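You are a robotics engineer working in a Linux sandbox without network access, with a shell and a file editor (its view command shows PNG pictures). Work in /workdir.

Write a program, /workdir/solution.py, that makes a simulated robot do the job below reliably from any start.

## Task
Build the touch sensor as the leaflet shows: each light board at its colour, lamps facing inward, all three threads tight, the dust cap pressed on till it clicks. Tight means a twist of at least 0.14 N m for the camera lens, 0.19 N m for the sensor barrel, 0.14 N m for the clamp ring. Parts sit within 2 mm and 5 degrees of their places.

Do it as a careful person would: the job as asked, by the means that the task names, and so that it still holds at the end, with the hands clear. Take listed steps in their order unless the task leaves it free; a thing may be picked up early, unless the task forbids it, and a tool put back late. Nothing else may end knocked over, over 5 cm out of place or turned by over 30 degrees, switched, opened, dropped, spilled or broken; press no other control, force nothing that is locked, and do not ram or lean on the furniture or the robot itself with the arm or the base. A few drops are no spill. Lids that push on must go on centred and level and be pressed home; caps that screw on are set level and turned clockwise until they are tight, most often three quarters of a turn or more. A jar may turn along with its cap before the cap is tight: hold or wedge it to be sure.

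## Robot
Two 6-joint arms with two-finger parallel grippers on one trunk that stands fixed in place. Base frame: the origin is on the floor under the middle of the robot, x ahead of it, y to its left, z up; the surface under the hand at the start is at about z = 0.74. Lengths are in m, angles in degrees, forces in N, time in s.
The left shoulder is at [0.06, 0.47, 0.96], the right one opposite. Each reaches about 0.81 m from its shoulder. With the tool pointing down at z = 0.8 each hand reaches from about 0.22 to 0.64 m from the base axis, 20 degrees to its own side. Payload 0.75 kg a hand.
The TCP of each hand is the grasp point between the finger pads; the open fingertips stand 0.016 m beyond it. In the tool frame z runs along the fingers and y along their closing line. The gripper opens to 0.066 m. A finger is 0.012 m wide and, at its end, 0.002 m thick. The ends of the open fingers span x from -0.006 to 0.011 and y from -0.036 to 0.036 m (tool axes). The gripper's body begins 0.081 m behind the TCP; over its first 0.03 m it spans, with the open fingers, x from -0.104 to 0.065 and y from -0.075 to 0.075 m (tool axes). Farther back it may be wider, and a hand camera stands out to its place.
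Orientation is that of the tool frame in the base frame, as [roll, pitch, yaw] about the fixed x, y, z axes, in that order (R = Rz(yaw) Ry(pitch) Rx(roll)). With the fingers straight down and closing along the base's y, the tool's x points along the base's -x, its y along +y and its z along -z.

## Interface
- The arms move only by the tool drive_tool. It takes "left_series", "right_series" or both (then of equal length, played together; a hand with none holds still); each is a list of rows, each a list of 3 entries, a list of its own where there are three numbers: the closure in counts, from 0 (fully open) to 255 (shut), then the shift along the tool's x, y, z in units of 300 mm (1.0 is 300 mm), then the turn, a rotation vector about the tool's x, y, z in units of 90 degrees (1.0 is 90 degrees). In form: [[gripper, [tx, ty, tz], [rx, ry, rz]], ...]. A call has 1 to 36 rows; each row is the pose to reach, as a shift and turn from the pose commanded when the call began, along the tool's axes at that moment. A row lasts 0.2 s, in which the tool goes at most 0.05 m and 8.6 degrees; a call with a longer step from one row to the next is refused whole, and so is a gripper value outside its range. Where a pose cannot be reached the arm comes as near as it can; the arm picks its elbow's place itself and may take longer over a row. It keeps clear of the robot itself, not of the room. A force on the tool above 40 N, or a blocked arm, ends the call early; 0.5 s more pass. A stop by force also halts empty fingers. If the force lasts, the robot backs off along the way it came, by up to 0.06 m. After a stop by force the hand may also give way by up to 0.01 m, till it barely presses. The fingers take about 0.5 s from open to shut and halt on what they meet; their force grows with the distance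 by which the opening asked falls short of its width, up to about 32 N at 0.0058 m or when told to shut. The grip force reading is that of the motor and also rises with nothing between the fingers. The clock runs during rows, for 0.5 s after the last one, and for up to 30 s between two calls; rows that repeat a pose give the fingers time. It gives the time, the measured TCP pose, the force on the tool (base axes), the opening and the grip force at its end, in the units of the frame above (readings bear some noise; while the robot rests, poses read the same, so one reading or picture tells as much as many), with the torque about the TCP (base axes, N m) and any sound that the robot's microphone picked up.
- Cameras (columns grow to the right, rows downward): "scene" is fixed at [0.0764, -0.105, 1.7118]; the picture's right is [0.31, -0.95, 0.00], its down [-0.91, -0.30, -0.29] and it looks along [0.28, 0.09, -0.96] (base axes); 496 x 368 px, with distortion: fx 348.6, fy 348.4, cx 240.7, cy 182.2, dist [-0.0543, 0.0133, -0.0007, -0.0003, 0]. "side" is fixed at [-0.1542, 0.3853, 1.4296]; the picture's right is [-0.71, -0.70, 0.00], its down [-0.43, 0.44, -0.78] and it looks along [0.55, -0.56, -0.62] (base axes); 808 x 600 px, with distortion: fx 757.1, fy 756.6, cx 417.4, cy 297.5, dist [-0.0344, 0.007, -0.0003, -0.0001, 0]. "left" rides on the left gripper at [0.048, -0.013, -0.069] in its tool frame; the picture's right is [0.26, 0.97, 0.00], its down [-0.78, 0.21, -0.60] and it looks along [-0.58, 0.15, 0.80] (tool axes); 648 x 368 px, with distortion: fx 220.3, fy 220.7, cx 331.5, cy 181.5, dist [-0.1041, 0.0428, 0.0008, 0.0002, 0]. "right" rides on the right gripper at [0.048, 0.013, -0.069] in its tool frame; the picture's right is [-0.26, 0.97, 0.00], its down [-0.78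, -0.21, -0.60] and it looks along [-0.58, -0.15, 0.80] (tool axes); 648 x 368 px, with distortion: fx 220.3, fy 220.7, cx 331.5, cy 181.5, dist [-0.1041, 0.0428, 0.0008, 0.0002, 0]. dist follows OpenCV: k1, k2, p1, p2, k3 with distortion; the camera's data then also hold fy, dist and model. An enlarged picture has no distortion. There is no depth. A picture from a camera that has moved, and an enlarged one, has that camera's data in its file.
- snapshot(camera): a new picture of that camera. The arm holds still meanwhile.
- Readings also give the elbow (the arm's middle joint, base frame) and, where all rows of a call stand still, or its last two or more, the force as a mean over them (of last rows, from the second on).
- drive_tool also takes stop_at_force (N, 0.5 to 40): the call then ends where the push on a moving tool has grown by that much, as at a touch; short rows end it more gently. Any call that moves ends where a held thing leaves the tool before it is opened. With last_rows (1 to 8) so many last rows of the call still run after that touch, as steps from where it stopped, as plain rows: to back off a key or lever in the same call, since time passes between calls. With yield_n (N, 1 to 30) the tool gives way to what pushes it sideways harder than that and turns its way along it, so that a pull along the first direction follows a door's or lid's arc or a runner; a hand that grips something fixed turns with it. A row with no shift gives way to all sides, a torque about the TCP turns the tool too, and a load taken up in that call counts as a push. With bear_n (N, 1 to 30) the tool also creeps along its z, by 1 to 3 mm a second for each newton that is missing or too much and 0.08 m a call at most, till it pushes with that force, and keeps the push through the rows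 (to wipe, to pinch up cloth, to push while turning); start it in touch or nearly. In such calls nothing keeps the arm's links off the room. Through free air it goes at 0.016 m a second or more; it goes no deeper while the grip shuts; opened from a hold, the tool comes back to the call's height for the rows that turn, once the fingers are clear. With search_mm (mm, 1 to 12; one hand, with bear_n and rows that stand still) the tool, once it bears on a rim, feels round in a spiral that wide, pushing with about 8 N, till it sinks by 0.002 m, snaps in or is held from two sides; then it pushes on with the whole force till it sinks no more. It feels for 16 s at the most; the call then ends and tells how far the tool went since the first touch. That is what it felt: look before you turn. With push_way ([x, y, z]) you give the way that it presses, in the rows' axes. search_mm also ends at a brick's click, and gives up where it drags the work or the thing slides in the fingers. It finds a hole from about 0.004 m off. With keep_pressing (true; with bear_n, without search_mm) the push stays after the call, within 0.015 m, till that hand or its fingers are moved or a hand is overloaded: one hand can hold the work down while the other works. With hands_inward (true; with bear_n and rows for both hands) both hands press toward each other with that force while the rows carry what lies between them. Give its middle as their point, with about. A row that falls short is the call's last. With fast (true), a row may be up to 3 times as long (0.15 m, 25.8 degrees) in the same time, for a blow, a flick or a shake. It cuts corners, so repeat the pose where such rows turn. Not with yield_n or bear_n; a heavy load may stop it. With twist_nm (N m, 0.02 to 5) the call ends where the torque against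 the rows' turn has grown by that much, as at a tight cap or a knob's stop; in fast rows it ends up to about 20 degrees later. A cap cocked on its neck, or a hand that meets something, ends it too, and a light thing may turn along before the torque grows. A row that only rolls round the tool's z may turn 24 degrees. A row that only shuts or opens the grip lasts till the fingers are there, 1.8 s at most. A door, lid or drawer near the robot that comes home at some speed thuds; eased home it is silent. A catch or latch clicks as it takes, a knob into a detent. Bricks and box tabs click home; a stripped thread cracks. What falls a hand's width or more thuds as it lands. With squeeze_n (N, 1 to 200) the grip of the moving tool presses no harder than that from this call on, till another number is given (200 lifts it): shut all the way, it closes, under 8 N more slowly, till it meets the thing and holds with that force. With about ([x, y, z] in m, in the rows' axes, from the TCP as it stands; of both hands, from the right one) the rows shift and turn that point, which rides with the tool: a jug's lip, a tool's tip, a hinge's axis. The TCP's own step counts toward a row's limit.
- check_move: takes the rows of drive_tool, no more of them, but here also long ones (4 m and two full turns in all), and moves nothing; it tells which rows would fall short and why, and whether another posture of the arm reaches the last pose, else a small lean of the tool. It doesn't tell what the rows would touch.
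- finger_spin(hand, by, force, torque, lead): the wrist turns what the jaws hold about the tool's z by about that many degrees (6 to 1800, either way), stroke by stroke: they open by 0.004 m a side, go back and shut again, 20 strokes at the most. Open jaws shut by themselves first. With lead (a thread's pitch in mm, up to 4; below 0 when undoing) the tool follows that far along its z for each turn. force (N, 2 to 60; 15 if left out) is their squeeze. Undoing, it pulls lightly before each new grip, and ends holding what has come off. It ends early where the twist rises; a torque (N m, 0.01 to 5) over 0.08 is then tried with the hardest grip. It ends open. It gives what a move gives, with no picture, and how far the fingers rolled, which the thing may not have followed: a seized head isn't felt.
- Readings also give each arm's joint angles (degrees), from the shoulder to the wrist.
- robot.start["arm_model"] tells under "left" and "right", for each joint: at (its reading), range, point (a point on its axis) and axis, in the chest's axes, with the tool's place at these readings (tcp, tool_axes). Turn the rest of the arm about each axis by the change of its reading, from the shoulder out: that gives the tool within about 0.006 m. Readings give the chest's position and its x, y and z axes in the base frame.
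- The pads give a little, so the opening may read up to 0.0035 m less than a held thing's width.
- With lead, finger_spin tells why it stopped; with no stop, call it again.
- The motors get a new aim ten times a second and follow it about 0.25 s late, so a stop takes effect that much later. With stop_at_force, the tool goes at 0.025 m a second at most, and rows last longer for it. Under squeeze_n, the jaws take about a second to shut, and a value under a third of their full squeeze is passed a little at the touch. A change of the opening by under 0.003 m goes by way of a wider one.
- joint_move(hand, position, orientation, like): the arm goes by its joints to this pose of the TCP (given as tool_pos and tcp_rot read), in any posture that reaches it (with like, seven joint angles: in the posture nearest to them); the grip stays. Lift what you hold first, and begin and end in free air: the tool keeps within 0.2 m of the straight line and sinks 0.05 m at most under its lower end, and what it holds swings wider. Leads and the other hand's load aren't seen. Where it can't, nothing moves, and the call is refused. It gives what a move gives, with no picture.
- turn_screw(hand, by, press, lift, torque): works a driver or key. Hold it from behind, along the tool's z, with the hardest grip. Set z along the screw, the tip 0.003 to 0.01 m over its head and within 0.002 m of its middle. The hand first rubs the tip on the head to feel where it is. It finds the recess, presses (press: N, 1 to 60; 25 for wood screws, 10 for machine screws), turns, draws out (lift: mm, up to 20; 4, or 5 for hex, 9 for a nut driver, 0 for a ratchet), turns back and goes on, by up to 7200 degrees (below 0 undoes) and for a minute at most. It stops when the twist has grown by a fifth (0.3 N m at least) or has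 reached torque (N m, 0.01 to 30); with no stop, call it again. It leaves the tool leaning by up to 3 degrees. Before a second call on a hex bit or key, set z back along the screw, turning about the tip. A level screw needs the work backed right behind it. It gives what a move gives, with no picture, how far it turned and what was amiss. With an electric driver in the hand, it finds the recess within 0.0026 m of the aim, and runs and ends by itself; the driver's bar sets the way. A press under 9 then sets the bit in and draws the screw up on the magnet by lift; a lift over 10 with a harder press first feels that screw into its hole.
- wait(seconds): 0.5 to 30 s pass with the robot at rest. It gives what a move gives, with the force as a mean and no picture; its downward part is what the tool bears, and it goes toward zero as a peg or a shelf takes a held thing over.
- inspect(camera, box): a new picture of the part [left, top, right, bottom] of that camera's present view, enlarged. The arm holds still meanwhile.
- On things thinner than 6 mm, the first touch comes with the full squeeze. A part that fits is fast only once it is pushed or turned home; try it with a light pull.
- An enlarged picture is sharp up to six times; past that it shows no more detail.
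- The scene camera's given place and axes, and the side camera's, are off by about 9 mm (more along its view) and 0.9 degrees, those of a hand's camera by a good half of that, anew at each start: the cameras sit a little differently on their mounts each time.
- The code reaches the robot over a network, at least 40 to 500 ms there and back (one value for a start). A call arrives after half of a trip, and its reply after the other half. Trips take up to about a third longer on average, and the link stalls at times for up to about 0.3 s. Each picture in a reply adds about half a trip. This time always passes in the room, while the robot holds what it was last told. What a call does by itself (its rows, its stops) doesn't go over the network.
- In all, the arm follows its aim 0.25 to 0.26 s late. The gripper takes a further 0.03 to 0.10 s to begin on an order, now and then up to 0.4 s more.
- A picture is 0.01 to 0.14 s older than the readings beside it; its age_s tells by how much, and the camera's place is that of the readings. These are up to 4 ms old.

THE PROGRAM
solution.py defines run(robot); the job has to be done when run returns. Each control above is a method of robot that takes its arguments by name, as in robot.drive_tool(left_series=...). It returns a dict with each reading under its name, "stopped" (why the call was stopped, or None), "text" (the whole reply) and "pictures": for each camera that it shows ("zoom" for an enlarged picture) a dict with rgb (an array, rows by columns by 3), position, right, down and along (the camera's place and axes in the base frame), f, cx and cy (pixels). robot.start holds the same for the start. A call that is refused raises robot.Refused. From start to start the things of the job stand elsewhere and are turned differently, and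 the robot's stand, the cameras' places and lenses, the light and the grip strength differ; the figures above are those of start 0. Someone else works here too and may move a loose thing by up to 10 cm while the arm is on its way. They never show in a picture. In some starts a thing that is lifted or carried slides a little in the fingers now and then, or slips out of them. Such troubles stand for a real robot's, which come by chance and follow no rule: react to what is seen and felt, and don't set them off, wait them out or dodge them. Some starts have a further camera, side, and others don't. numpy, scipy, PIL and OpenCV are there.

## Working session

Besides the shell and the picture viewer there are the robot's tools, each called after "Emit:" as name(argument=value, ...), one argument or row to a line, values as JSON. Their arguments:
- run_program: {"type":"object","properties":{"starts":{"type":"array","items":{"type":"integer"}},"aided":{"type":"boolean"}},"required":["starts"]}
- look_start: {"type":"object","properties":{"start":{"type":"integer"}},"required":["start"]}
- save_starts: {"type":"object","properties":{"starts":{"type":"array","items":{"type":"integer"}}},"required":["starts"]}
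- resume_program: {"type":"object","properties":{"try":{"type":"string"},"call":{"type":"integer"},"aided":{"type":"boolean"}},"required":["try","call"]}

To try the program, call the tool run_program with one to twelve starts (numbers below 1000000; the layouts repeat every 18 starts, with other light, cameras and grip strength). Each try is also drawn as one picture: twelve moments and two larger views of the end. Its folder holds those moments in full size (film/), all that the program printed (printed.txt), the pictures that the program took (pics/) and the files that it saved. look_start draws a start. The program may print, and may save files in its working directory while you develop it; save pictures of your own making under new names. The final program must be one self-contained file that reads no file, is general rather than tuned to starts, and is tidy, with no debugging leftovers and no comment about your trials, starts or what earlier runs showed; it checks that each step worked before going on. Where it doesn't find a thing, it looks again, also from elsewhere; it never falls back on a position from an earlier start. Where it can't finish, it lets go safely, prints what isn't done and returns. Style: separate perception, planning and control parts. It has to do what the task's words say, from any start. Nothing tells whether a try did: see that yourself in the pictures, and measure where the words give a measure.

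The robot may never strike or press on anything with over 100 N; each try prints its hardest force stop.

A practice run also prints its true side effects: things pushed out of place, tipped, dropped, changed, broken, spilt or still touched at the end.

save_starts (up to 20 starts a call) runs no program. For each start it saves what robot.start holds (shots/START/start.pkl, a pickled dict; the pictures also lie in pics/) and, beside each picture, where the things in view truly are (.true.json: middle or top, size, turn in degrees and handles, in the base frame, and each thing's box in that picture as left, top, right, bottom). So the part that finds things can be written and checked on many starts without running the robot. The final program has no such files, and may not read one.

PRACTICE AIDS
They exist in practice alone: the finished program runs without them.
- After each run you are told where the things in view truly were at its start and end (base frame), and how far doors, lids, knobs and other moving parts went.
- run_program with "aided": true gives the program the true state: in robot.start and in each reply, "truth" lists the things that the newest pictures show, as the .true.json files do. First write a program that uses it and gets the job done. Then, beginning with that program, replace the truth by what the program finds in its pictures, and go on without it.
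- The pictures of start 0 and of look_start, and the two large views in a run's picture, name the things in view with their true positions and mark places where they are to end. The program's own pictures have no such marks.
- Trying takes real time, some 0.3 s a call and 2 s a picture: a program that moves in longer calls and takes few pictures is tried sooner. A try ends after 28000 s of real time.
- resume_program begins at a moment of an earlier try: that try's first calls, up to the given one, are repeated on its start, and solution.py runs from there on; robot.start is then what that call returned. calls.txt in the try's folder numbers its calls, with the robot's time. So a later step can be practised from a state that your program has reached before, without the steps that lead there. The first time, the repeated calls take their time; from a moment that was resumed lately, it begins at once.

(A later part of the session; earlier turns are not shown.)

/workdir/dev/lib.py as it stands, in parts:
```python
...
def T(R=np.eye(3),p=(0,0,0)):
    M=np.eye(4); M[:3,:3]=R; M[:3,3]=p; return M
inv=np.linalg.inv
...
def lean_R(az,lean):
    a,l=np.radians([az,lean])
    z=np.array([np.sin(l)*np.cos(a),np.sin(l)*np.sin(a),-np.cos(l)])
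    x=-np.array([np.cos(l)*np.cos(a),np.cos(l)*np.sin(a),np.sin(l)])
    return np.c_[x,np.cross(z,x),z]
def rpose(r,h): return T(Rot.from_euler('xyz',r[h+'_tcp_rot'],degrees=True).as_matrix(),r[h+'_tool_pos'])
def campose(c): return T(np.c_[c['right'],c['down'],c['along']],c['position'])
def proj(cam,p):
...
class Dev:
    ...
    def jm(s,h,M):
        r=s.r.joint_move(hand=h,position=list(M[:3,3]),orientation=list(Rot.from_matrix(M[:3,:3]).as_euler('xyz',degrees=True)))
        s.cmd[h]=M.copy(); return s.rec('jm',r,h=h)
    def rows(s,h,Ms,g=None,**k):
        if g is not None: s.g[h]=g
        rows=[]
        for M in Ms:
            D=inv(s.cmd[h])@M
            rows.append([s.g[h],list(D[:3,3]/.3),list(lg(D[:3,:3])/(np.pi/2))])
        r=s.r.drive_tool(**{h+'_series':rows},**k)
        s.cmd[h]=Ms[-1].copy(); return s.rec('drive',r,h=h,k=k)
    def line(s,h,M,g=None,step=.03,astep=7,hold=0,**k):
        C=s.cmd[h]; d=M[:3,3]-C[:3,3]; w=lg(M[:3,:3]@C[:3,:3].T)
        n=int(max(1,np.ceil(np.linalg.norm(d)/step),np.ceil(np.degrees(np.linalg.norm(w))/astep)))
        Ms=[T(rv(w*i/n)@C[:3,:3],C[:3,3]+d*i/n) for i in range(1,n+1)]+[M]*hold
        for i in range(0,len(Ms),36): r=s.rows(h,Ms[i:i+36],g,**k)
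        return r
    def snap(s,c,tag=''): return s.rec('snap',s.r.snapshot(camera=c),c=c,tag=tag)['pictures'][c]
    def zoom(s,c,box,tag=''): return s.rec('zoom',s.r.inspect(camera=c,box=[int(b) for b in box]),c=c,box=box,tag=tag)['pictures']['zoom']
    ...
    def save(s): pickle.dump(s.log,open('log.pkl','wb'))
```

Emit:
run_program(
  starts=[0,1,2,3,4,5,6,7,8],
  aided=true,
)

```text
start 0: the program ran to its end; ended at 8 s after 14 calls; force stops 0; side effects: none; picture: runs/005_start0/film.png
truly, at the start (base frame, m): camera module middle [0.388, 0.206, 0.751], turned 84.0 degrees; diffuser ring middle [0.431, -0.028, 0.746], turned 125.0 degrees; red light board middle [0.392, 0.052, 0.76], turned -90.0 degrees; green light board middle [0.392, 0.148, 0.76], turned -90.0 degrees; blue light board middle [0.392, 0.1, 0.76], turned -90.0 degrees; clear window middle [0.569, -0.029, 0.746], turned 2.0 degrees; gel dome middle [0.313, -0.251, 0.749], turned 27.0 degrees; camera lens middle [0.381, -0.262, 0.746], turned -161.0 degrees; sensor barrel middle [0.461, 0.134, 0.761], turned 140.0 degrees; clamp ring middle [0.415, -0.098, 0.749], turned -83.0 degrees; dust cap middle [0.462, -0.182, 0.749], turned 97.0 degrees; tennis ball middle [0.573, 0.205, 0.777], turned -90.0 degrees; orange lead middle [0.396, 0.35, 0.743]; orange plug middle [0.494, 0.308, 0.746], turned -90.0 degrees; sensor leaflet middle [0.76, -0.06, 0.873], turned -81.0 degrees; white cloth tray middle [0.558, -0.475, 0.757], turned -90.0 degrees
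truly, at the end (base frame, m): camera module middle [0.388, 0.206, 0.751], turned 84.0 degrees; diffuser ring middle [0.431, -0.028, 0.746], turned 125.0 degrees; red light board middle [0.392, 0.052, 0.76], turned -90.0 degrees; green light board middle [0.392, 0.148, 0.76], turned -90.0 degrees; blue light board middle [0.392, 0.1, 0.76], turned -90.0 degrees; clear window middle [0.569, -0.029, 0.746], turned 2.0 degrees; gel dome middle [0.313, -0.251, 0.749], turned 27.0 degrees; camera lens middle [0.381, -0.262, 0.746], turned -161.0 degrees; sensor barrel middle [0.461, 0.134, 0.761], turned 140.0 degrees; clamp ring middle [0.415, -0.098, 0.749], turned -83.0 degrees; dust cap middle [0.462, -0.182, 0.749], turned 97.0 degrees; green lead middle [0.396, 0.493, 0.743]; white plug middle [0.494, 0.595, 0.746], turned -90.0 degrees; green plug middle [0.495, 0.535, 0.747], turned -90.0 degrees; green plug middle [0.495, 0.451, 0.747], turned -90.0 degrees; orange lead middle [0.396, 0.35, 0.743]
(372, 648, 3) 384.9 383.2 338.8

start 1: the program ran to its end; ended at 9 s after 14 calls; force stops 0; side effects: none; picture: runs/005_start1/film.png
truly, at the start (base frame, m): camera module middle [0.559, -0.191, 0.751], turned 113.0 degrees; diffuser ring middle [0.38, 0.116, 0.746], turned -96.0 degrees; red light board middle [0.342, 0.002, 0.76], turned -90.0 degrees; green light board middle [0.342, 0.098, 0.76], turned -90.0 degrees; blue light board middle [0.342, 0.05, 0.76], turned -90.0 degrees; clear window middle [0.365, -0.06, 0.746], turned 83.0 degrees; gel dome middle [0.499, -0.298, 0.749], turned -117.0 degrees; camera lens middle [0.342, -0.34, 0.746], turned 59.0 degrees; sensor barrel middle [0.458, -0.012, 0.761], turned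 161.0 degrees; clamp ring middle [0.367, -0.19, 0.749], turned -82.0 degrees; dust cap middle [0.519, -0.117, 0.749], turned 176.0 degrees; tennis ball middle [0.523, 0.155, 0.777], turned -90.0 degrees; orange plug middle [0.444, 0.258, 0.746], turned -90.0 degrees; orange lead middle [0.346, 0.3, 0.743]; sensor leaflet middle [0.707, -0.078, 0.873], turned -87.0 degrees; white cloth tray middle [0.508, -0.525, 0.757], turned -90.0 degrees
truly, at the end (base frame, m): camera module middle [0.559, -0.191, 0.751], turned 113.0 degrees; diffuser ring middle [0.38, 0.116, 0.746], turned -96.0 degrees; red light board middle [0.342, 0.002, 0.76], turned -90.0 degrees; green light board middle [0.342, 0.098, 0.76], turned -90.0 degrees; blue light board middle [0.342, 0.05, 0.76], turned -90.0 degrees; clear window middle [0.365, -0.06, 0.746], turned 83.0 degrees; gel dome middle [0.499, -0.298, 0.749], turned -117.0 degrees; camera lens middle [0.342, -0.34, 0.746], turned 59.0 degrees; sensor barrel middle [0.458, -0.012, 0.761], turned 161.0 degrees; clamp ring middle [0.367, -0.19, 0.749], turned -82.0 degrees; dust cap middle [0.519, -0.117, 0.749], turned 176.0 degrees; white plug middle [0.443, 0.545, 0.746], turned -90.0 degrees; green lead middle [0.346, 0.443, 0.743]; green plug middle [0.445, 0.485, 0.747], turned -90.0 degrees; white cloth tray middle [0.508, -0.525, 0.757], turned -90.0 degrees; green plug middle [0.445, 0.401, 0.747], turned -90.0 degrees
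(372, 648, 3) 384.9 383.2 338.8

start 2: the program ran to its end; ended at 6 s after 14 calls; force stops 0; side effects: none; picture: runs/005_start2/film.png
truly, at the start (base frame, m): camera module middle [0.535, 0.13, 0.751], turned 159.0 degrees; diffuser ring middle [0.509, 0.004, 0.746], turned -34.0 degrees; red light board middle [0.342, 0.102, 0.76], turned -90.0 degrees; green light board middle [0.342, 0.198, 0.76], turned -90.0 degrees; blue light board middle [0.342, 0.15, 0.76], turned -90.0 degrees; clear window middle [0.469, 0.089, 0.746], turned 138.0 degrees; gel dome middle [0.35, -0.166, 0.749], turned -79.0 degrees; camera lens middle [0.357, -0.246, 0.746], turned 56.0 degrees; sensor barrel middle [0.415, 0.283, 0.761], turned 161.0 degrees; clamp ring middle [0.343, -0.08, 0.749], turned 136.0 degrees; dust cap middle [0.441, -0.187, 0.749], turned 31.0 degrees; tennis ball middle [0.523, 0.255, 0.777], turned -90.0 degrees; orange plug middle [0.444, 0.358, 0.746], turned -90.0 degrees; orange lead middle [0.346, 0.4, 0.743]; orange plug middle [0.444, 0.442, 0.746], turned -90.0 degrees
truly, at the end (base frame, m): camera module middle [0.535, 0.13, 0.751], turned 159.0 degrees; diffuser ring middle [0.509, 0.004, 0.746], turned -34.0 degrees; red light board middle [0.342, 0.102, 0.76], turned -90.0 degrees; green light board middle [0.342, 0.198, 0.76], turned -90.0 degrees; blue light board middle [0.342, 0.15, 0.76], turned -90.0 degrees; clear window middle [0.469, 0.089, 0.746], turned 138.0 degrees; gel dome middle [0.35, -0.166, 0.749], turned -79.0 degrees; camera lens middle [0.357, -0.246, 0.746], turned 56.0 degrees; sensor barrel middle [0.415, 0.283, 0.761], turned 161.0 degrees; clamp ring middle [0.343,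 -0.08, 0.749], turned 136.0 degrees; dust cap middle [0.441, -0.187, 0.749], turned 31.0 degrees; green lead middle [0.346, 0.543, 0.743]; green plug middle [0.445, 0.585, 0.747], turned -90.0 degrees; white plug middle [0.444, 0.645, 0.746], turned -90.0 degrees; green plug middle [0.445, 0.501, 0.747], turned -90.0 degrees; orange lead middle [0.346, 0.4, 0.743]
(372, 648, 3) 384.9 383.2 338.8

start 3: the program ran to its end; ended at 11 s after 14 calls; force stops 0; side effects: none; picture: runs/005_start3/film.png
truly, at the start (base frame, m): camera module middle [0.312, 0.018, 0.751], turned -84.0 degrees; diffuser ring middle [0.509, -0.05, 0.746], turned -82.0 degrees; red light board middle [0.342, 0.102, 0.76], turned -90.0 degrees; green light board middle [0.342, 0.198, 0.76], turned -90.0 degrees; blue light board middle [0.342, 0.15, 0.76], turned -90.0 degrees; clear window middle [0.437, -0.136, 0.746], turned -98.0 degrees; gel dome middle [0.522, -0.202, 0.749], turned -61.0 degrees; camera lens middle [0.283, -0.085, 0.746], turned 77.0 degrees; sensor barrel middle [0.456, 0.158, 0.761], turned 99.0 degrees; clamp ring middle [0.304, -0.229, 0.749], turned 3.0 degrees; dust cap middle [0.445, -0.211, 0.749], turned -176.0 degrees; tennis ball middle [0.523, 0.255, 0.777], turned -90.0 degrees; orange plug middle [0.444, 0.358, 0.746], turned -90.0 degrees; orange lead middle [0.346, 0.4, 0.743]; orange plug middle [0.444, 0.442, 0.746], turned -90.0 degrees; green plug middle [0.445, 0.501, 0.747], turned -90.0 degrees
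truly, at the end (base frame, m): camera module middle [0.312, 0.018, 0.751], turned -84.0 degrees; diffuser ring middle [0.509, -0.05, 0.746], turned -82.0 degrees; red light board middle [0.342, 0.102, 0.76], turned -90.0 degrees; green light board middle [0.342, 0.198, 0.76], turned -90.0 degrees; blue light board middle [0.342, 0.15, 0.76], turned -90.0 degrees; clear window middle [0.437, -0.136, 0.746], turned -98.0 degrees; gel dome middle [0.522, -0.202, 0.749], turned -61.0 degrees; camera lens middle [0.283, -0.085, 0.746], turned 77.0 degrees; sensor barrel middle [0.456, 0.158, 0.761], turned 99.0 degrees; clamp ring middle [0.304, -0.229, 0.749], turned 3.0 degrees; dust cap middle [0.445, -0.211, 0.749], turned -176.0 degrees; green lead middle [0.346, 0.543, 0.743]; green plug middle [0.445, 0.585, 0.747], turned -90.0 degrees; white plug middle [0.444, 0.645, 0.746], turned -90.0 degrees; green plug middle [0.445, 0.501, 0.747], turned -90.0 degrees; orange lead middle [0.346, 0.4, 0.743]
(372, 648, 3) 384.9 383.2 338.8

start 4: the program ran to its end; ended at 12 s after 13 calls; force stops 0; side effects: none; picture: runs/005_start4/film.png
truly, at the start (base frame, m): camera module middle [0.615, 0.112, 0.751], turned 30.0 degrees; diffuser ring middle [0.522, 0.096, 0.746], turned -144.0 degrees; red light board middle [0.442, 0.102, 0.76], turned -90.0 degrees; green light board middle [0.442, 0.198, 0.76], turned -90.0 degrees; blue light board middle [0.442, 0.15, 0.76], turned -90.0 degrees; clear window middle [0.399, -0.222, 0.746], turned 9.0 degrees; gel dome middle [0.583, -0.205, 0.749], turned -76.0 degrees; camera lens middle [0.549, 0.206, 0.746], turned -63.0 degrees; sensor barrel middle [0.372, 0.163, 0.761], turned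 -130.0 degrees; clamp ring middle [0.523, -0.089, 0.749], turned -50.0 degrees; dust cap middle [0.474, -0.2, 0.749], turned -40.0 degrees; orange lead middle [0.446, 0.4, 0.743]; tennis ball middle [0.623, 0.255, 0.777], turned -90.0 degrees; orange plug middle [0.544, 0.358, 0.746], turned -90.0 degrees
truly, at the end (base frame, m): camera module middle [0.615, 0.112, 0.751], turned 30.0 degrees; diffuser ring middle [0.522, 0.096, 0.746], turned -144.0 degrees; red light board middle [0.442, 0.102, 0.76], turned -90.0 degrees; green light board middle [0.442, 0.198, 0.76], turned -90.0 degrees; blue light board middle [0.442, 0.15, 0.76], turned -90.0 degrees; clear window middle [0.399, -0.222, 0.746], turned 9.0 degrees; gel dome middle [0.583, -0.205, 0.749], turned -76.0 degrees; camera lens middle [0.549, 0.206, 0.746], turned -63.0 degrees; sensor barrel middle [0.372, 0.163, 0.761], turned -130.0 degrees; clamp ring middle [0.523, -0.089, 0.749], turned -50.0 degrees; dust cap middle [0.474, -0.2, 0.749], turned -40.0 degrees; green lead middle [0.446, 0.543, 0.743]; green plug middle [0.545, 0.585, 0.747], turned -90.0 degrees; orange lead middle [0.446, 0.4, 0.743]; white plug middle [0.544, 0.645, 0.746], turned -90.0 degrees; green plug middle [0.545, 0.501, 0.747], turned -90.0 degrees
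(372, 648, 3) 384.9 383.2 338.8

start 5: the program ran to its end; ended at 8 s after 14 calls; force stops 0; side effects: none; picture: runs/005_start5/film.png
truly, at the start (base frame, m): camera module middle [0.55, -0.078, 0.751], turned -170.0 degrees; diffuser ring middle [0.354, 0.313, 0.746], turned -58.0 degrees; red light board middle [0.342, 0.102, 0.76], turned -90.0 degrees; green light board middle [0.342, 0.198, 0.76], turned -90.0 degrees; blue light board middle [0.342, 0.15, 0.76], turned -90.0 degrees; clear window middle [0.306, 0.013, 0.746], turned -130.0 degrees; gel dome middle [0.312, -0.22, 0.749], turned 73.0 degrees; camera lens middle [0.505, 0.119, 0.746], turned -81.0 degrees; sensor barrel middle [0.42, 0.087, 0.761], turned -151.0 degrees; clamp ring middle [0.315, -0.097, 0.749], turned 52.0 degrees; dust cap middle [0.454, -0.116, 0.749], turned 7.0 degrees; tennis ball middle [0.523, 0.255, 0.777], turned -90.0 degrees; orange plug middle [0.444, 0.358, 0.746], turned -90.0 degrees; sensor leaflet middle [0.683, 0.038, 0.873], turned -87.0 degrees; orange lead middle [0.346, 0.4, 0.743]; orange plug middle [0.444, 0.442, 0.746], turned -90.0 degrees
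truly, at the end (base frame, m): camera module middle [0.55, -0.078, 0.751], turned -170.0 degrees; diffuser ring middle [0.354, 0.313, 0.746], turned -58.0 degrees; red light board middle [0.342, 0.102, 0.76], turned -90.0 degrees; green light board middle [0.342, 0.198, 0.76], turned -90.0 degrees; blue light board middle [0.342, 0.15, 0.76], turned -90.0 degrees; clear window middle [0.306, 0.013, 0.746], turned -130.0 degrees; gel dome middle [0.312, -0.22, 0.749], turned 73.0 degrees; camera lens middle [0.505, 0.119, 0.746], turned -81.0 degrees; sensor barrel middle [0.42, 0.087, 0.761], turned -151.0 degrees; clamp ring middle [0.315, -0.097, 0.749], turned 52.0 degrees; dust cap middle [0.454, -0.116, 0.749], turned 7.0 degrees; green lead middle [0.346, 0.543, 0.743]; green plug middle [0.445, 0.585, 0.747], turned -90.0 degrees; white plug middle [0.444, 0.645, 0.746], turned -90.0 degrees; green plug middle [0.445, 0.501, 0.747], turned -90.0 degrees; orange lead middle [0.346, 0.4, 0.743]
(372, 648, 3) 384.9 383.2 338.8

start 6: the program ran to its end; ended at 6 s after 14 calls; force stops 0; side effects: none; picture: runs/005_start6/film.png
truly, at the start (base frame, m): camera module middle [0.528, 0.352, 0.751], turned 167.0 degrees; diffuser ring middle [0.488, 0.285, 0.746], turned 74.0 degrees; red light board middle [0.442, 0.152, 0.76], turned -90.0 degrees; green light board middle [0.442, 0.248, 0.76], turned -90.0 degrees; blue light board middle [0.442, 0.2, 0.76], turned -90.0 degrees; clear window middle [0.396, -0.051, 0.746], turned 4.0 degrees; gel dome middle [0.488, -0.143, 0.749], turned -51.0 degrees; camera lens middle [0.398, 0.119, 0.746], turned 137.0 degrees; sensor barrel middle [0.537, 0.183, 0.761], turned -7.0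 degrees; clamp ring middle [0.604, -0.033, 0.749], turned -21.0 degrees; dust cap middle [0.624, -0.13, 0.749], turned 126.0 degrees; orange lead middle [0.446, 0.45, 0.743]; tennis ball middle [0.623, 0.305, 0.777], turned -90.0 degrees; orange plug middle [0.544, 0.408, 0.746], turned -90.0 degrees
truly, at the end (base frame, m): camera module middle [0.528, 0.352, 0.751], turned 167.0 degrees; diffuser ring middle [0.488, 0.285, 0.746], turned 74.0 degrees; red light board middle [0.442, 0.152, 0.76], turned -90.0 degrees; green light board middle [0.442, 0.248, 0.76], turned -90.0 degrees; blue light board middle [0.442, 0.2, 0.76], turned -90.0 degrees; clear window middle [0.396, -0.051, 0.746], turned 4.0 degrees; gel dome middle [0.488, -0.143, 0.749], turned -51.0 degrees; camera lens middle [0.398, 0.119, 0.746], turned 137.0 degrees; sensor barrel middle [0.537, 0.183, 0.761], turned -7.0 degrees; clamp ring middle [0.604, -0.033, 0.749], turned -21.0 degrees; dust cap middle [0.624, -0.13, 0.749], turned 126.0 degrees; green lead middle [0.446, 0.593, 0.743]; orange lead middle [0.446, 0.45, 0.743]; green plug middle [0.545, 0.635, 0.747], turned -90.0 degrees; green plug middle [0.545, 0.551, 0.747], turned -90.0 degrees; white plug middle [0.544, 0.695, 0.746], turned -90.0 degrees
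(372, 648, 3) 384.9 383.2 338.8

start 7: the program ran to its end; ended at 8 s after 14 calls; force stops 0; side effects: none; picture: runs/005_start7/film.png
truly, at the start (base frame, m): camera module middle [0.289, -0.011, 0.751], turned -9.0 degrees; diffuser ring middle [0.392, 0.147, 0.746], turned -115.0 degrees; red light board middle [0.342, 0.102, 0.76], turned -90.0 degrees; green light board middle [0.342, 0.198, 0.76], turned -90.0 degrees; blue light board middle [0.342, 0.15, 0.76], turned -90.0 degrees; clear window middle [0.509, 0.093, 0.746], turned 138.0 degrees; gel dome middle [0.377, -0.028, 0.749], turned 64.0 degrees; camera lens middle [0.3, -0.075, 0.746], turned -100.0 degrees; sensor barrel middle [0.285, -0.186, 0.761], turned 75.0 degrees; clamp ring middle [0.445, -0.158, 0.749], turned 75.0 degrees; dust cap middle [0.531, -0.05, 0.749], turned 79.0 degrees; tennis ball middle [0.523, 0.255, 0.777], turned -90.0 degrees; orange plug middle [0.444, 0.358, 0.746], turned -90.0 degrees; orange lead middle [0.346, 0.4, 0.743]; orange plug middle [0.444, 0.442, 0.746], turned -90.0 degrees; sensor leaflet middle [0.696, 0.092, 0.873], turned -82.0 degrees
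truly, at the end (base frame, m): camera module middle [0.289, -0.011, 0.751], turned -9.0 degrees; diffuser ring middle [0.392, 0.147, 0.746], turned -115.0 degrees; red light board middle [0.342, 0.102, 0.76], turned -90.0 degrees; green light board middle [0.342, 0.198, 0.76], turned -90.0 degrees; blue light board middle [0.342, 0.15, 0.76], turned -90.0 degrees; clear window middle [0.509, 0.093, 0.746], turned 138.0 degrees; gel dome middle [0.377, -0.028, 0.749], turned 64.0 degrees; camera lens middle [0.3, -0.075, 0.746], turned -100.0 degrees; sensor barrel middle [0.285, -0.186, 0.761], turned 75.0 degrees; clamp ring middle [0.445, -0.158, 0.749], turned 75.0 degrees; dust cap middle [0.531, -0.05, 0.749], turned 79.0 degrees; green lead middle [0.346, 0.543, 0.743]; green plug middle [0.445, 0.585, 0.747], turned -90.0 degrees; white plug middle [0.443, 0.645, 0.746], turned -90.0 degrees; green plug middle [0.445, 0.501, 0.747], turned -90.0 degrees; orange lead middle [0.346, 0.4, 0.743]
(372, 648, 3) 384.9 383.2 338.8

start 8: the program ran to its end; ended at 8 s after 14 calls; force stops 0; side effects: none; picture: runs/005_start8/film.png
truly, at the start (base frame, m): camera module middle [0.35, -0.057, 0.751], turned 165.0 degrees; diffuser ring middle [0.586, -0.026, 0.746], turned 165.0 degrees; red light board middle [0.392, 0.102, 0.76], turned -90.0 degrees; green light board middle [0.392, 0.198, 0.76], turned -90.0 degrees; blue light board middle [0.392, 0.15, 0.76], turned -90.0 degrees; clear window middle [0.383, 0.044, 0.746], turned -87.0 degrees; gel dome middle [0.369, -0.238, 0.749], turned 180.0 degrees; camera lens middle [0.474, -0.229, 0.746], turned -177.0 degrees; sensor barrel middle [0.406, -0.152, 0.761], turned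 -76.0 degrees; clamp ring middle [0.55, 0.099, 0.749], turned -60.0 degrees; dust cap middle [0.521, -0.161, 0.749], turned 170.0 degrees; tennis ball middle [0.573, 0.255, 0.777], turned -90.0 degrees; orange plug middle [0.494, 0.358, 0.746], turned -90.0 degrees; orange lead middle [0.396, 0.4, 0.743]; orange plug middle [0.494, 0.442, 0.746], turned -90.0 degrees
truly, at the end (base frame, m): camera module middle [0.35, -0.057, 0.751], turned 165.0 degrees; diffuser ring middle [0.586, -0.026, 0.746], turned 165.0 degrees; red light board middle [0.392, 0.102, 0.76], turned -90.0 degrees; green light board middle [0.392, 0.198, 0.76], turned -90.0 degrees; blue light board middle [0.392, 0.15, 0.76], turned -90.0 degrees; clear window middle [0.383, 0.044, 0.746], turned -87.0 degrees; gel dome middle [0.369, -0.238, 0.749], turned 180.0 degrees; camera lens middle [0.474, -0.229, 0.746], turned -177.0 degrees; sensor barrel middle [0.406, -0.152, 0.761], turned -76.0 degrees; clamp ring middle [0.55, 0.099, 0.749], turned -60.0 degrees; dust cap middle [0.521, -0.161, 0.749], turned 170.0 degrees; green lead middle [0.396, 0.543, 0.743]; green plug middle [0.495, 0.585, 0.747], turned -90.0 degrees; white plug middle [0.494, 0.645, 0.746], turned -90.0 degrees; green plug middle [0.495, 0.501, 0.747], turned -90.0 degrees; orange lead middle [0.396, 0.4, 0.743]
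(372, 648, 3) 384.9 383.2 338.8
```

```bash
cd /workdir; cat > solution.py <<'E'
import sys; sys.path.insert(0,'/workdir/dev')
from lib import *
def run(robot):
    d=Dev(robot)
    try: go(d)
    finally: d.save()
SH={'left':np.array([.06,.47,.96]),'right':np.array([.06,-.47,.96])}
def go(d):
    tr={t['name']:t for t in d.r.start['truth']}
    B=np.array(tr['blue light board']['centre'])+[.107,-.15,.004]
    park={'left':T(lean_R(20,0),[.30,.60,1.02]),'right':T(lean_R(-20,0),[.30,-.60,1.02])}
    for h in park: d.jm(h,park[h])
    c=d.snap('scene'); H,W=c['rgb'].shape[:2]
    for i in range(3):
        for j in range(3):
            d.zoom('scene',[max(0,i*W/3-4),max(0,j*H/3-3),min(W,(i+1)*W/3+4),min(H,(j+1)*H/3+3)],'tile')
    rng=np.random.default_rng(0)
    for h in park:
        a0=np.degrees(np.arctan2(*(B-SH[h])[1::-1]))
        if np.linalg.norm((B-SH[h])[:2])>.7: continue
        d.jm(h,T(lean_R(a0,20),B+[-.08,np.sign(-a0)*.08,.14]))
        for g in (0,85,170,240,0):
            d.rows(h,[d.cmd[h]]*3,g); d.zoom(h,[0,0,648,368],'fingers')
        n=0
        while n<24:
            az=a0+rng.uniform(-70,70); l=rng.uniform(5,32); R=lean_R(az,l)
            u=np.array([np.cos(np.radians(az)),np.sin(np.radians(az)),0])
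            dz=rng.uniform(.055,.12); P=B+[0,0,dz]-u*rng.uniform(0,1.6)*dz+np.r_[rng.uniform(-.03,.03,2),0]
            if np.linalg.norm(P-.2*R[:,2]-SH[h])>.59: continue
            n+=1
            d.line(h,T(R,P),hold=2)
            cam=dict(d.r.start['pictures'][h]); M=rpose(d.last,h)@inv(rpose(d.r.start,h))@campose(cam)
            cam.update(position=M[:3,3],right=M[:3,0],down=M[:3,1],along=M[:3,2])
            uv=proj(cam,B); k=max(60,220*.085/np.linalg.norm(B-M[:3,3]))*1.4
            x0=np.clip(uv[0]-k,0,648-2*k); y0=np.clip(uv[1]-k*.568,0,368-2*k*.568)
            d.zoom(h,[x0,y0,x0+2*k,y0+2*k*.568],'base')
        d.line(h,T(lean_R(a0,20),B+[-.08,np.sign(-a0)*.08,.14]))
        d.jm(h,park[h])
E
```

```text
(no output)
```

Emit:
run_program(
  starts=[12,13,15],
  aided=true,
)

```text
start 12: the program ran to its end; ended at 197 s after 134 calls; force stops 0; side effects: none; picture: runs/006_start12/film.png
truly, at the start (base frame, m): camera module middle [0.34, -0.23, 0.751], turned -179.0 degrees; diffuser ring middle [0.326, 0.006, 0.746], turned 76.0 degrees; red light board middle [0.342, 0.102, 0.76], turned -90.0 degrees; green light board middle [0.342, 0.198, 0.76], turned -90.0 degrees; blue light board middle [0.342, 0.15, 0.76], turned -90.0 degrees; clear window middle [0.397, -0.186, 0.746], turned -31.0 degrees; gel dome middle [0.289, -0.168, 0.749], turned 80.0 degrees; camera lens middle [0.541, -0.126, 0.746], turned -13.0 degrees; sensor barrel middle [0.482, 0.146, 0.761], turned 87.0 degrees; clamp ring middle [0.389, -0.079, 0.749], turned 92.0 degrees; dust cap middle [0.482, -0.226, 0.749], turned 153.0 degrees; tennis ball middle [0.523, 0.255, 0.777], turned -90.0 degrees; orange plug middle [0.444, 0.358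, 0.746], turned -90.0 degrees; orange lead middle [0.346, 0.4, 0.743]; orange plug middle [0.444, 0.442, 0.746], turned -90.0 degrees; sensor leaflet middle [0.684, -0.013, 0.873], turned -87.0 degrees
truly, at the end (base frame, m): camera module middle [0.34, -0.23, 0.751], turned -179.0 degrees; diffuser ring middle [0.326, 0.006, 0.746], turned 76.0 degrees; red light board middle [0.342, 0.102, 0.76], turned -90.0 degrees; green light board middle [0.342, 0.198, 0.76], turned -90.0 degrees; blue light board middle [0.342, 0.15, 0.76], turned -90.0 degrees; clear window middle [0.397, -0.186, 0.746], turned -31.0 degrees; gel dome middle [0.289, -0.168, 0.749], turned 80.0 degrees; camera lens middle [0.541, -0.126, 0.746], turned -13.0 degrees; sensor barrel middle [0.482, 0.146, 0.761], turned 87.0 degrees; clamp ring middle [0.389, -0.079, 0.749], turned 92.0 degrees; dust cap middle [0.482, -0.226, 0.749], turned 153.0 degrees; green lead middle [0.346, 0.543, 0.743]; green plug middle [0.445, 0.585, 0.747], turned -90.0 degrees; white plug middle [0.444, 0.645, 0.746], turned -90.0 degrees; green plug middle [0.445, 0.501, 0.747], turned -90.0 degrees; orange lead middle [0.346, 0.4, 0.743]

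start 13: the program ran to its end; ended at 178 s after 134 calls; force stops 0; side effects: none; picture: runs/006_start13/film.png
truly, at the start (base frame, m): camera module middle [0.418, 0.291, 0.751], turned 172.0 degrees; diffuser ring middle [0.314, -0.004, 0.746], turned -42.0 degrees; red light board middle [0.342, 0.102, 0.76], turned -90.0 degrees; green light board middle [0.342, 0.198, 0.76], turned -90.0 degrees; blue light board middle [0.342, 0.15, 0.76], turned -90.0 degrees; clear window middle [0.519, -0.026, 0.746], turned -25.0 degrees; gel dome middle [0.454, -0.113, 0.749], turned 53.0 degrees; camera lens middle [0.348, -0.183, 0.746], turned 113.0 degrees; sensor barrel middle [0.412, 0.181, 0.761], turned 38.0 degrees; clamp ring middle [0.369, -0.117, 0.749], turned 113.0 degrees; dust cap middle [0.404, -0.198, 0.749], turned 5.0 degrees; tennis ball middle [0.523, 0.255, 0.777], turned -90.0 degrees; orange plug middle [0.444, 0.358, 0.746], turned -90.0 degrees; orange lead middle [0.346, 0.4, 0.743]
truly, at the end (base frame, m): camera module middle [0.418, 0.291, 0.751], turned 172.0 degrees; diffuser ring middle [0.314, -0.004, 0.746], turned -42.0 degrees; red light board middle [0.342, 0.102, 0.76], turned -90.0 degrees; green light board middle [0.342, 0.198, 0.76], turned -90.0 degrees; blue light board middle [0.342, 0.15, 0.76], turned -90.0 degrees; clear window middle [0.519, -0.026, 0.746], turned -25.0 degrees; gel dome middle [0.454, -0.113, 0.749], turned 53.0 degrees; camera lens middle [0.348, -0.183, 0.746], turned 113.0 degrees; sensor barrel middle [0.412, 0.181, 0.761], turned 38.0 degrees; clamp ring middle [0.369, -0.117, 0.749], turned 113.0 degrees; dust cap middle [0.404, -0.198, 0.749], turned 5.0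 degrees; green lead middle [0.346, 0.543, 0.743]; green plug middle [0.445, 0.585, 0.747], turned -90.0 degrees; white plug middle [0.444, 0.645, 0.746], turned -90.0 degrees; green plug middle [0.445, 0.501, 0.747], turned -90.0 degrees; orange lead middle [0.346, 0.4, 0.743]

start 15: the program ran to its end; ended at 179 s after 134 calls; force stops 0; side effects: none; picture: runs/006_start15/film.png
truly, at the start (base frame, m): camera module middle [0.345, -0.119, 0.751], turned 123.0 degrees; diffuser ring middle [0.29, 0.017, 0.746], turned -93.0 degrees; red light board middle [0.342, 0.102, 0.76], turned -90.0 degrees; green light board middle [0.342, 0.198, 0.76], turned -90.0 degrees; blue light board middle [0.342, 0.15, 0.76], turned -90.0 degrees; clear window middle [0.362, -0.001, 0.746], turned 11.0 degrees; gel dome middle [0.373, -0.193, 0.749], turned 127.0 degrees; camera lens middle [0.331, -0.063, 0.746], turned -42.0 degrees; sensor barrel middle [0.342, 0.294, 0.761], turned -47.0 degrees; clamp ring middle [0.393, 0.097, 0.749], turned 174.0 degrees; dust cap middle [0.412, -0.096, 0.749], turned -173.0 degrees; tennis ball middle [0.523, 0.255, 0.777], turned -90.0 degrees; orange plug middle [0.444, 0.358, 0.746], turned -90.0 degrees; orange lead middle [0.346, 0.4, 0.743]; orange plug middle [0.444, 0.442, 0.746], turned -90.0 degrees; green plug middle [0.445, 0.501, 0.747], turned -90.0 degrees
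truly, at the end (base frame, m): camera module middle [0.345, -0.119, 0.751], turned 123.0 degrees; diffuser ring middle [0.29, 0.017, 0.746], turned -93.0 degrees; red light board middle [0.342, 0.102, 0.76], turned -90.0 degrees; green light board middle [0.342, 0.198, 0.76], turned -90.0 degrees; blue light board middle [0.342, 0.15, 0.76], turned -90.0 degrees; clear window middle [0.362, -0.001, 0.746], turned 11.0 degrees; gel dome middle [0.373, -0.193, 0.749], turned 127.0 degrees; camera lens middle [0.331, -0.063, 0.746], turned -42.0 degrees; sensor barrel middle [0.342, 0.294, 0.761], turned -47.0 degrees; clamp ring middle [0.393, 0.097, 0.749], turned 174.0 degrees; dust cap middle [0.412, -0.096, 0.749], turned -173.0 degrees; green lead middle [0.346, 0.543, 0.743]; green plug middle [0.445, 0.585, 0.747], turned -90.0 degrees; white plug middle [0.444, 0.645, 0.746], turned -90.0 degrees; green plug middle [0.445, 0.501, 0.747], turned -90.0 degrees; orange lead middle [0.346, 0.4, 0.743]
```

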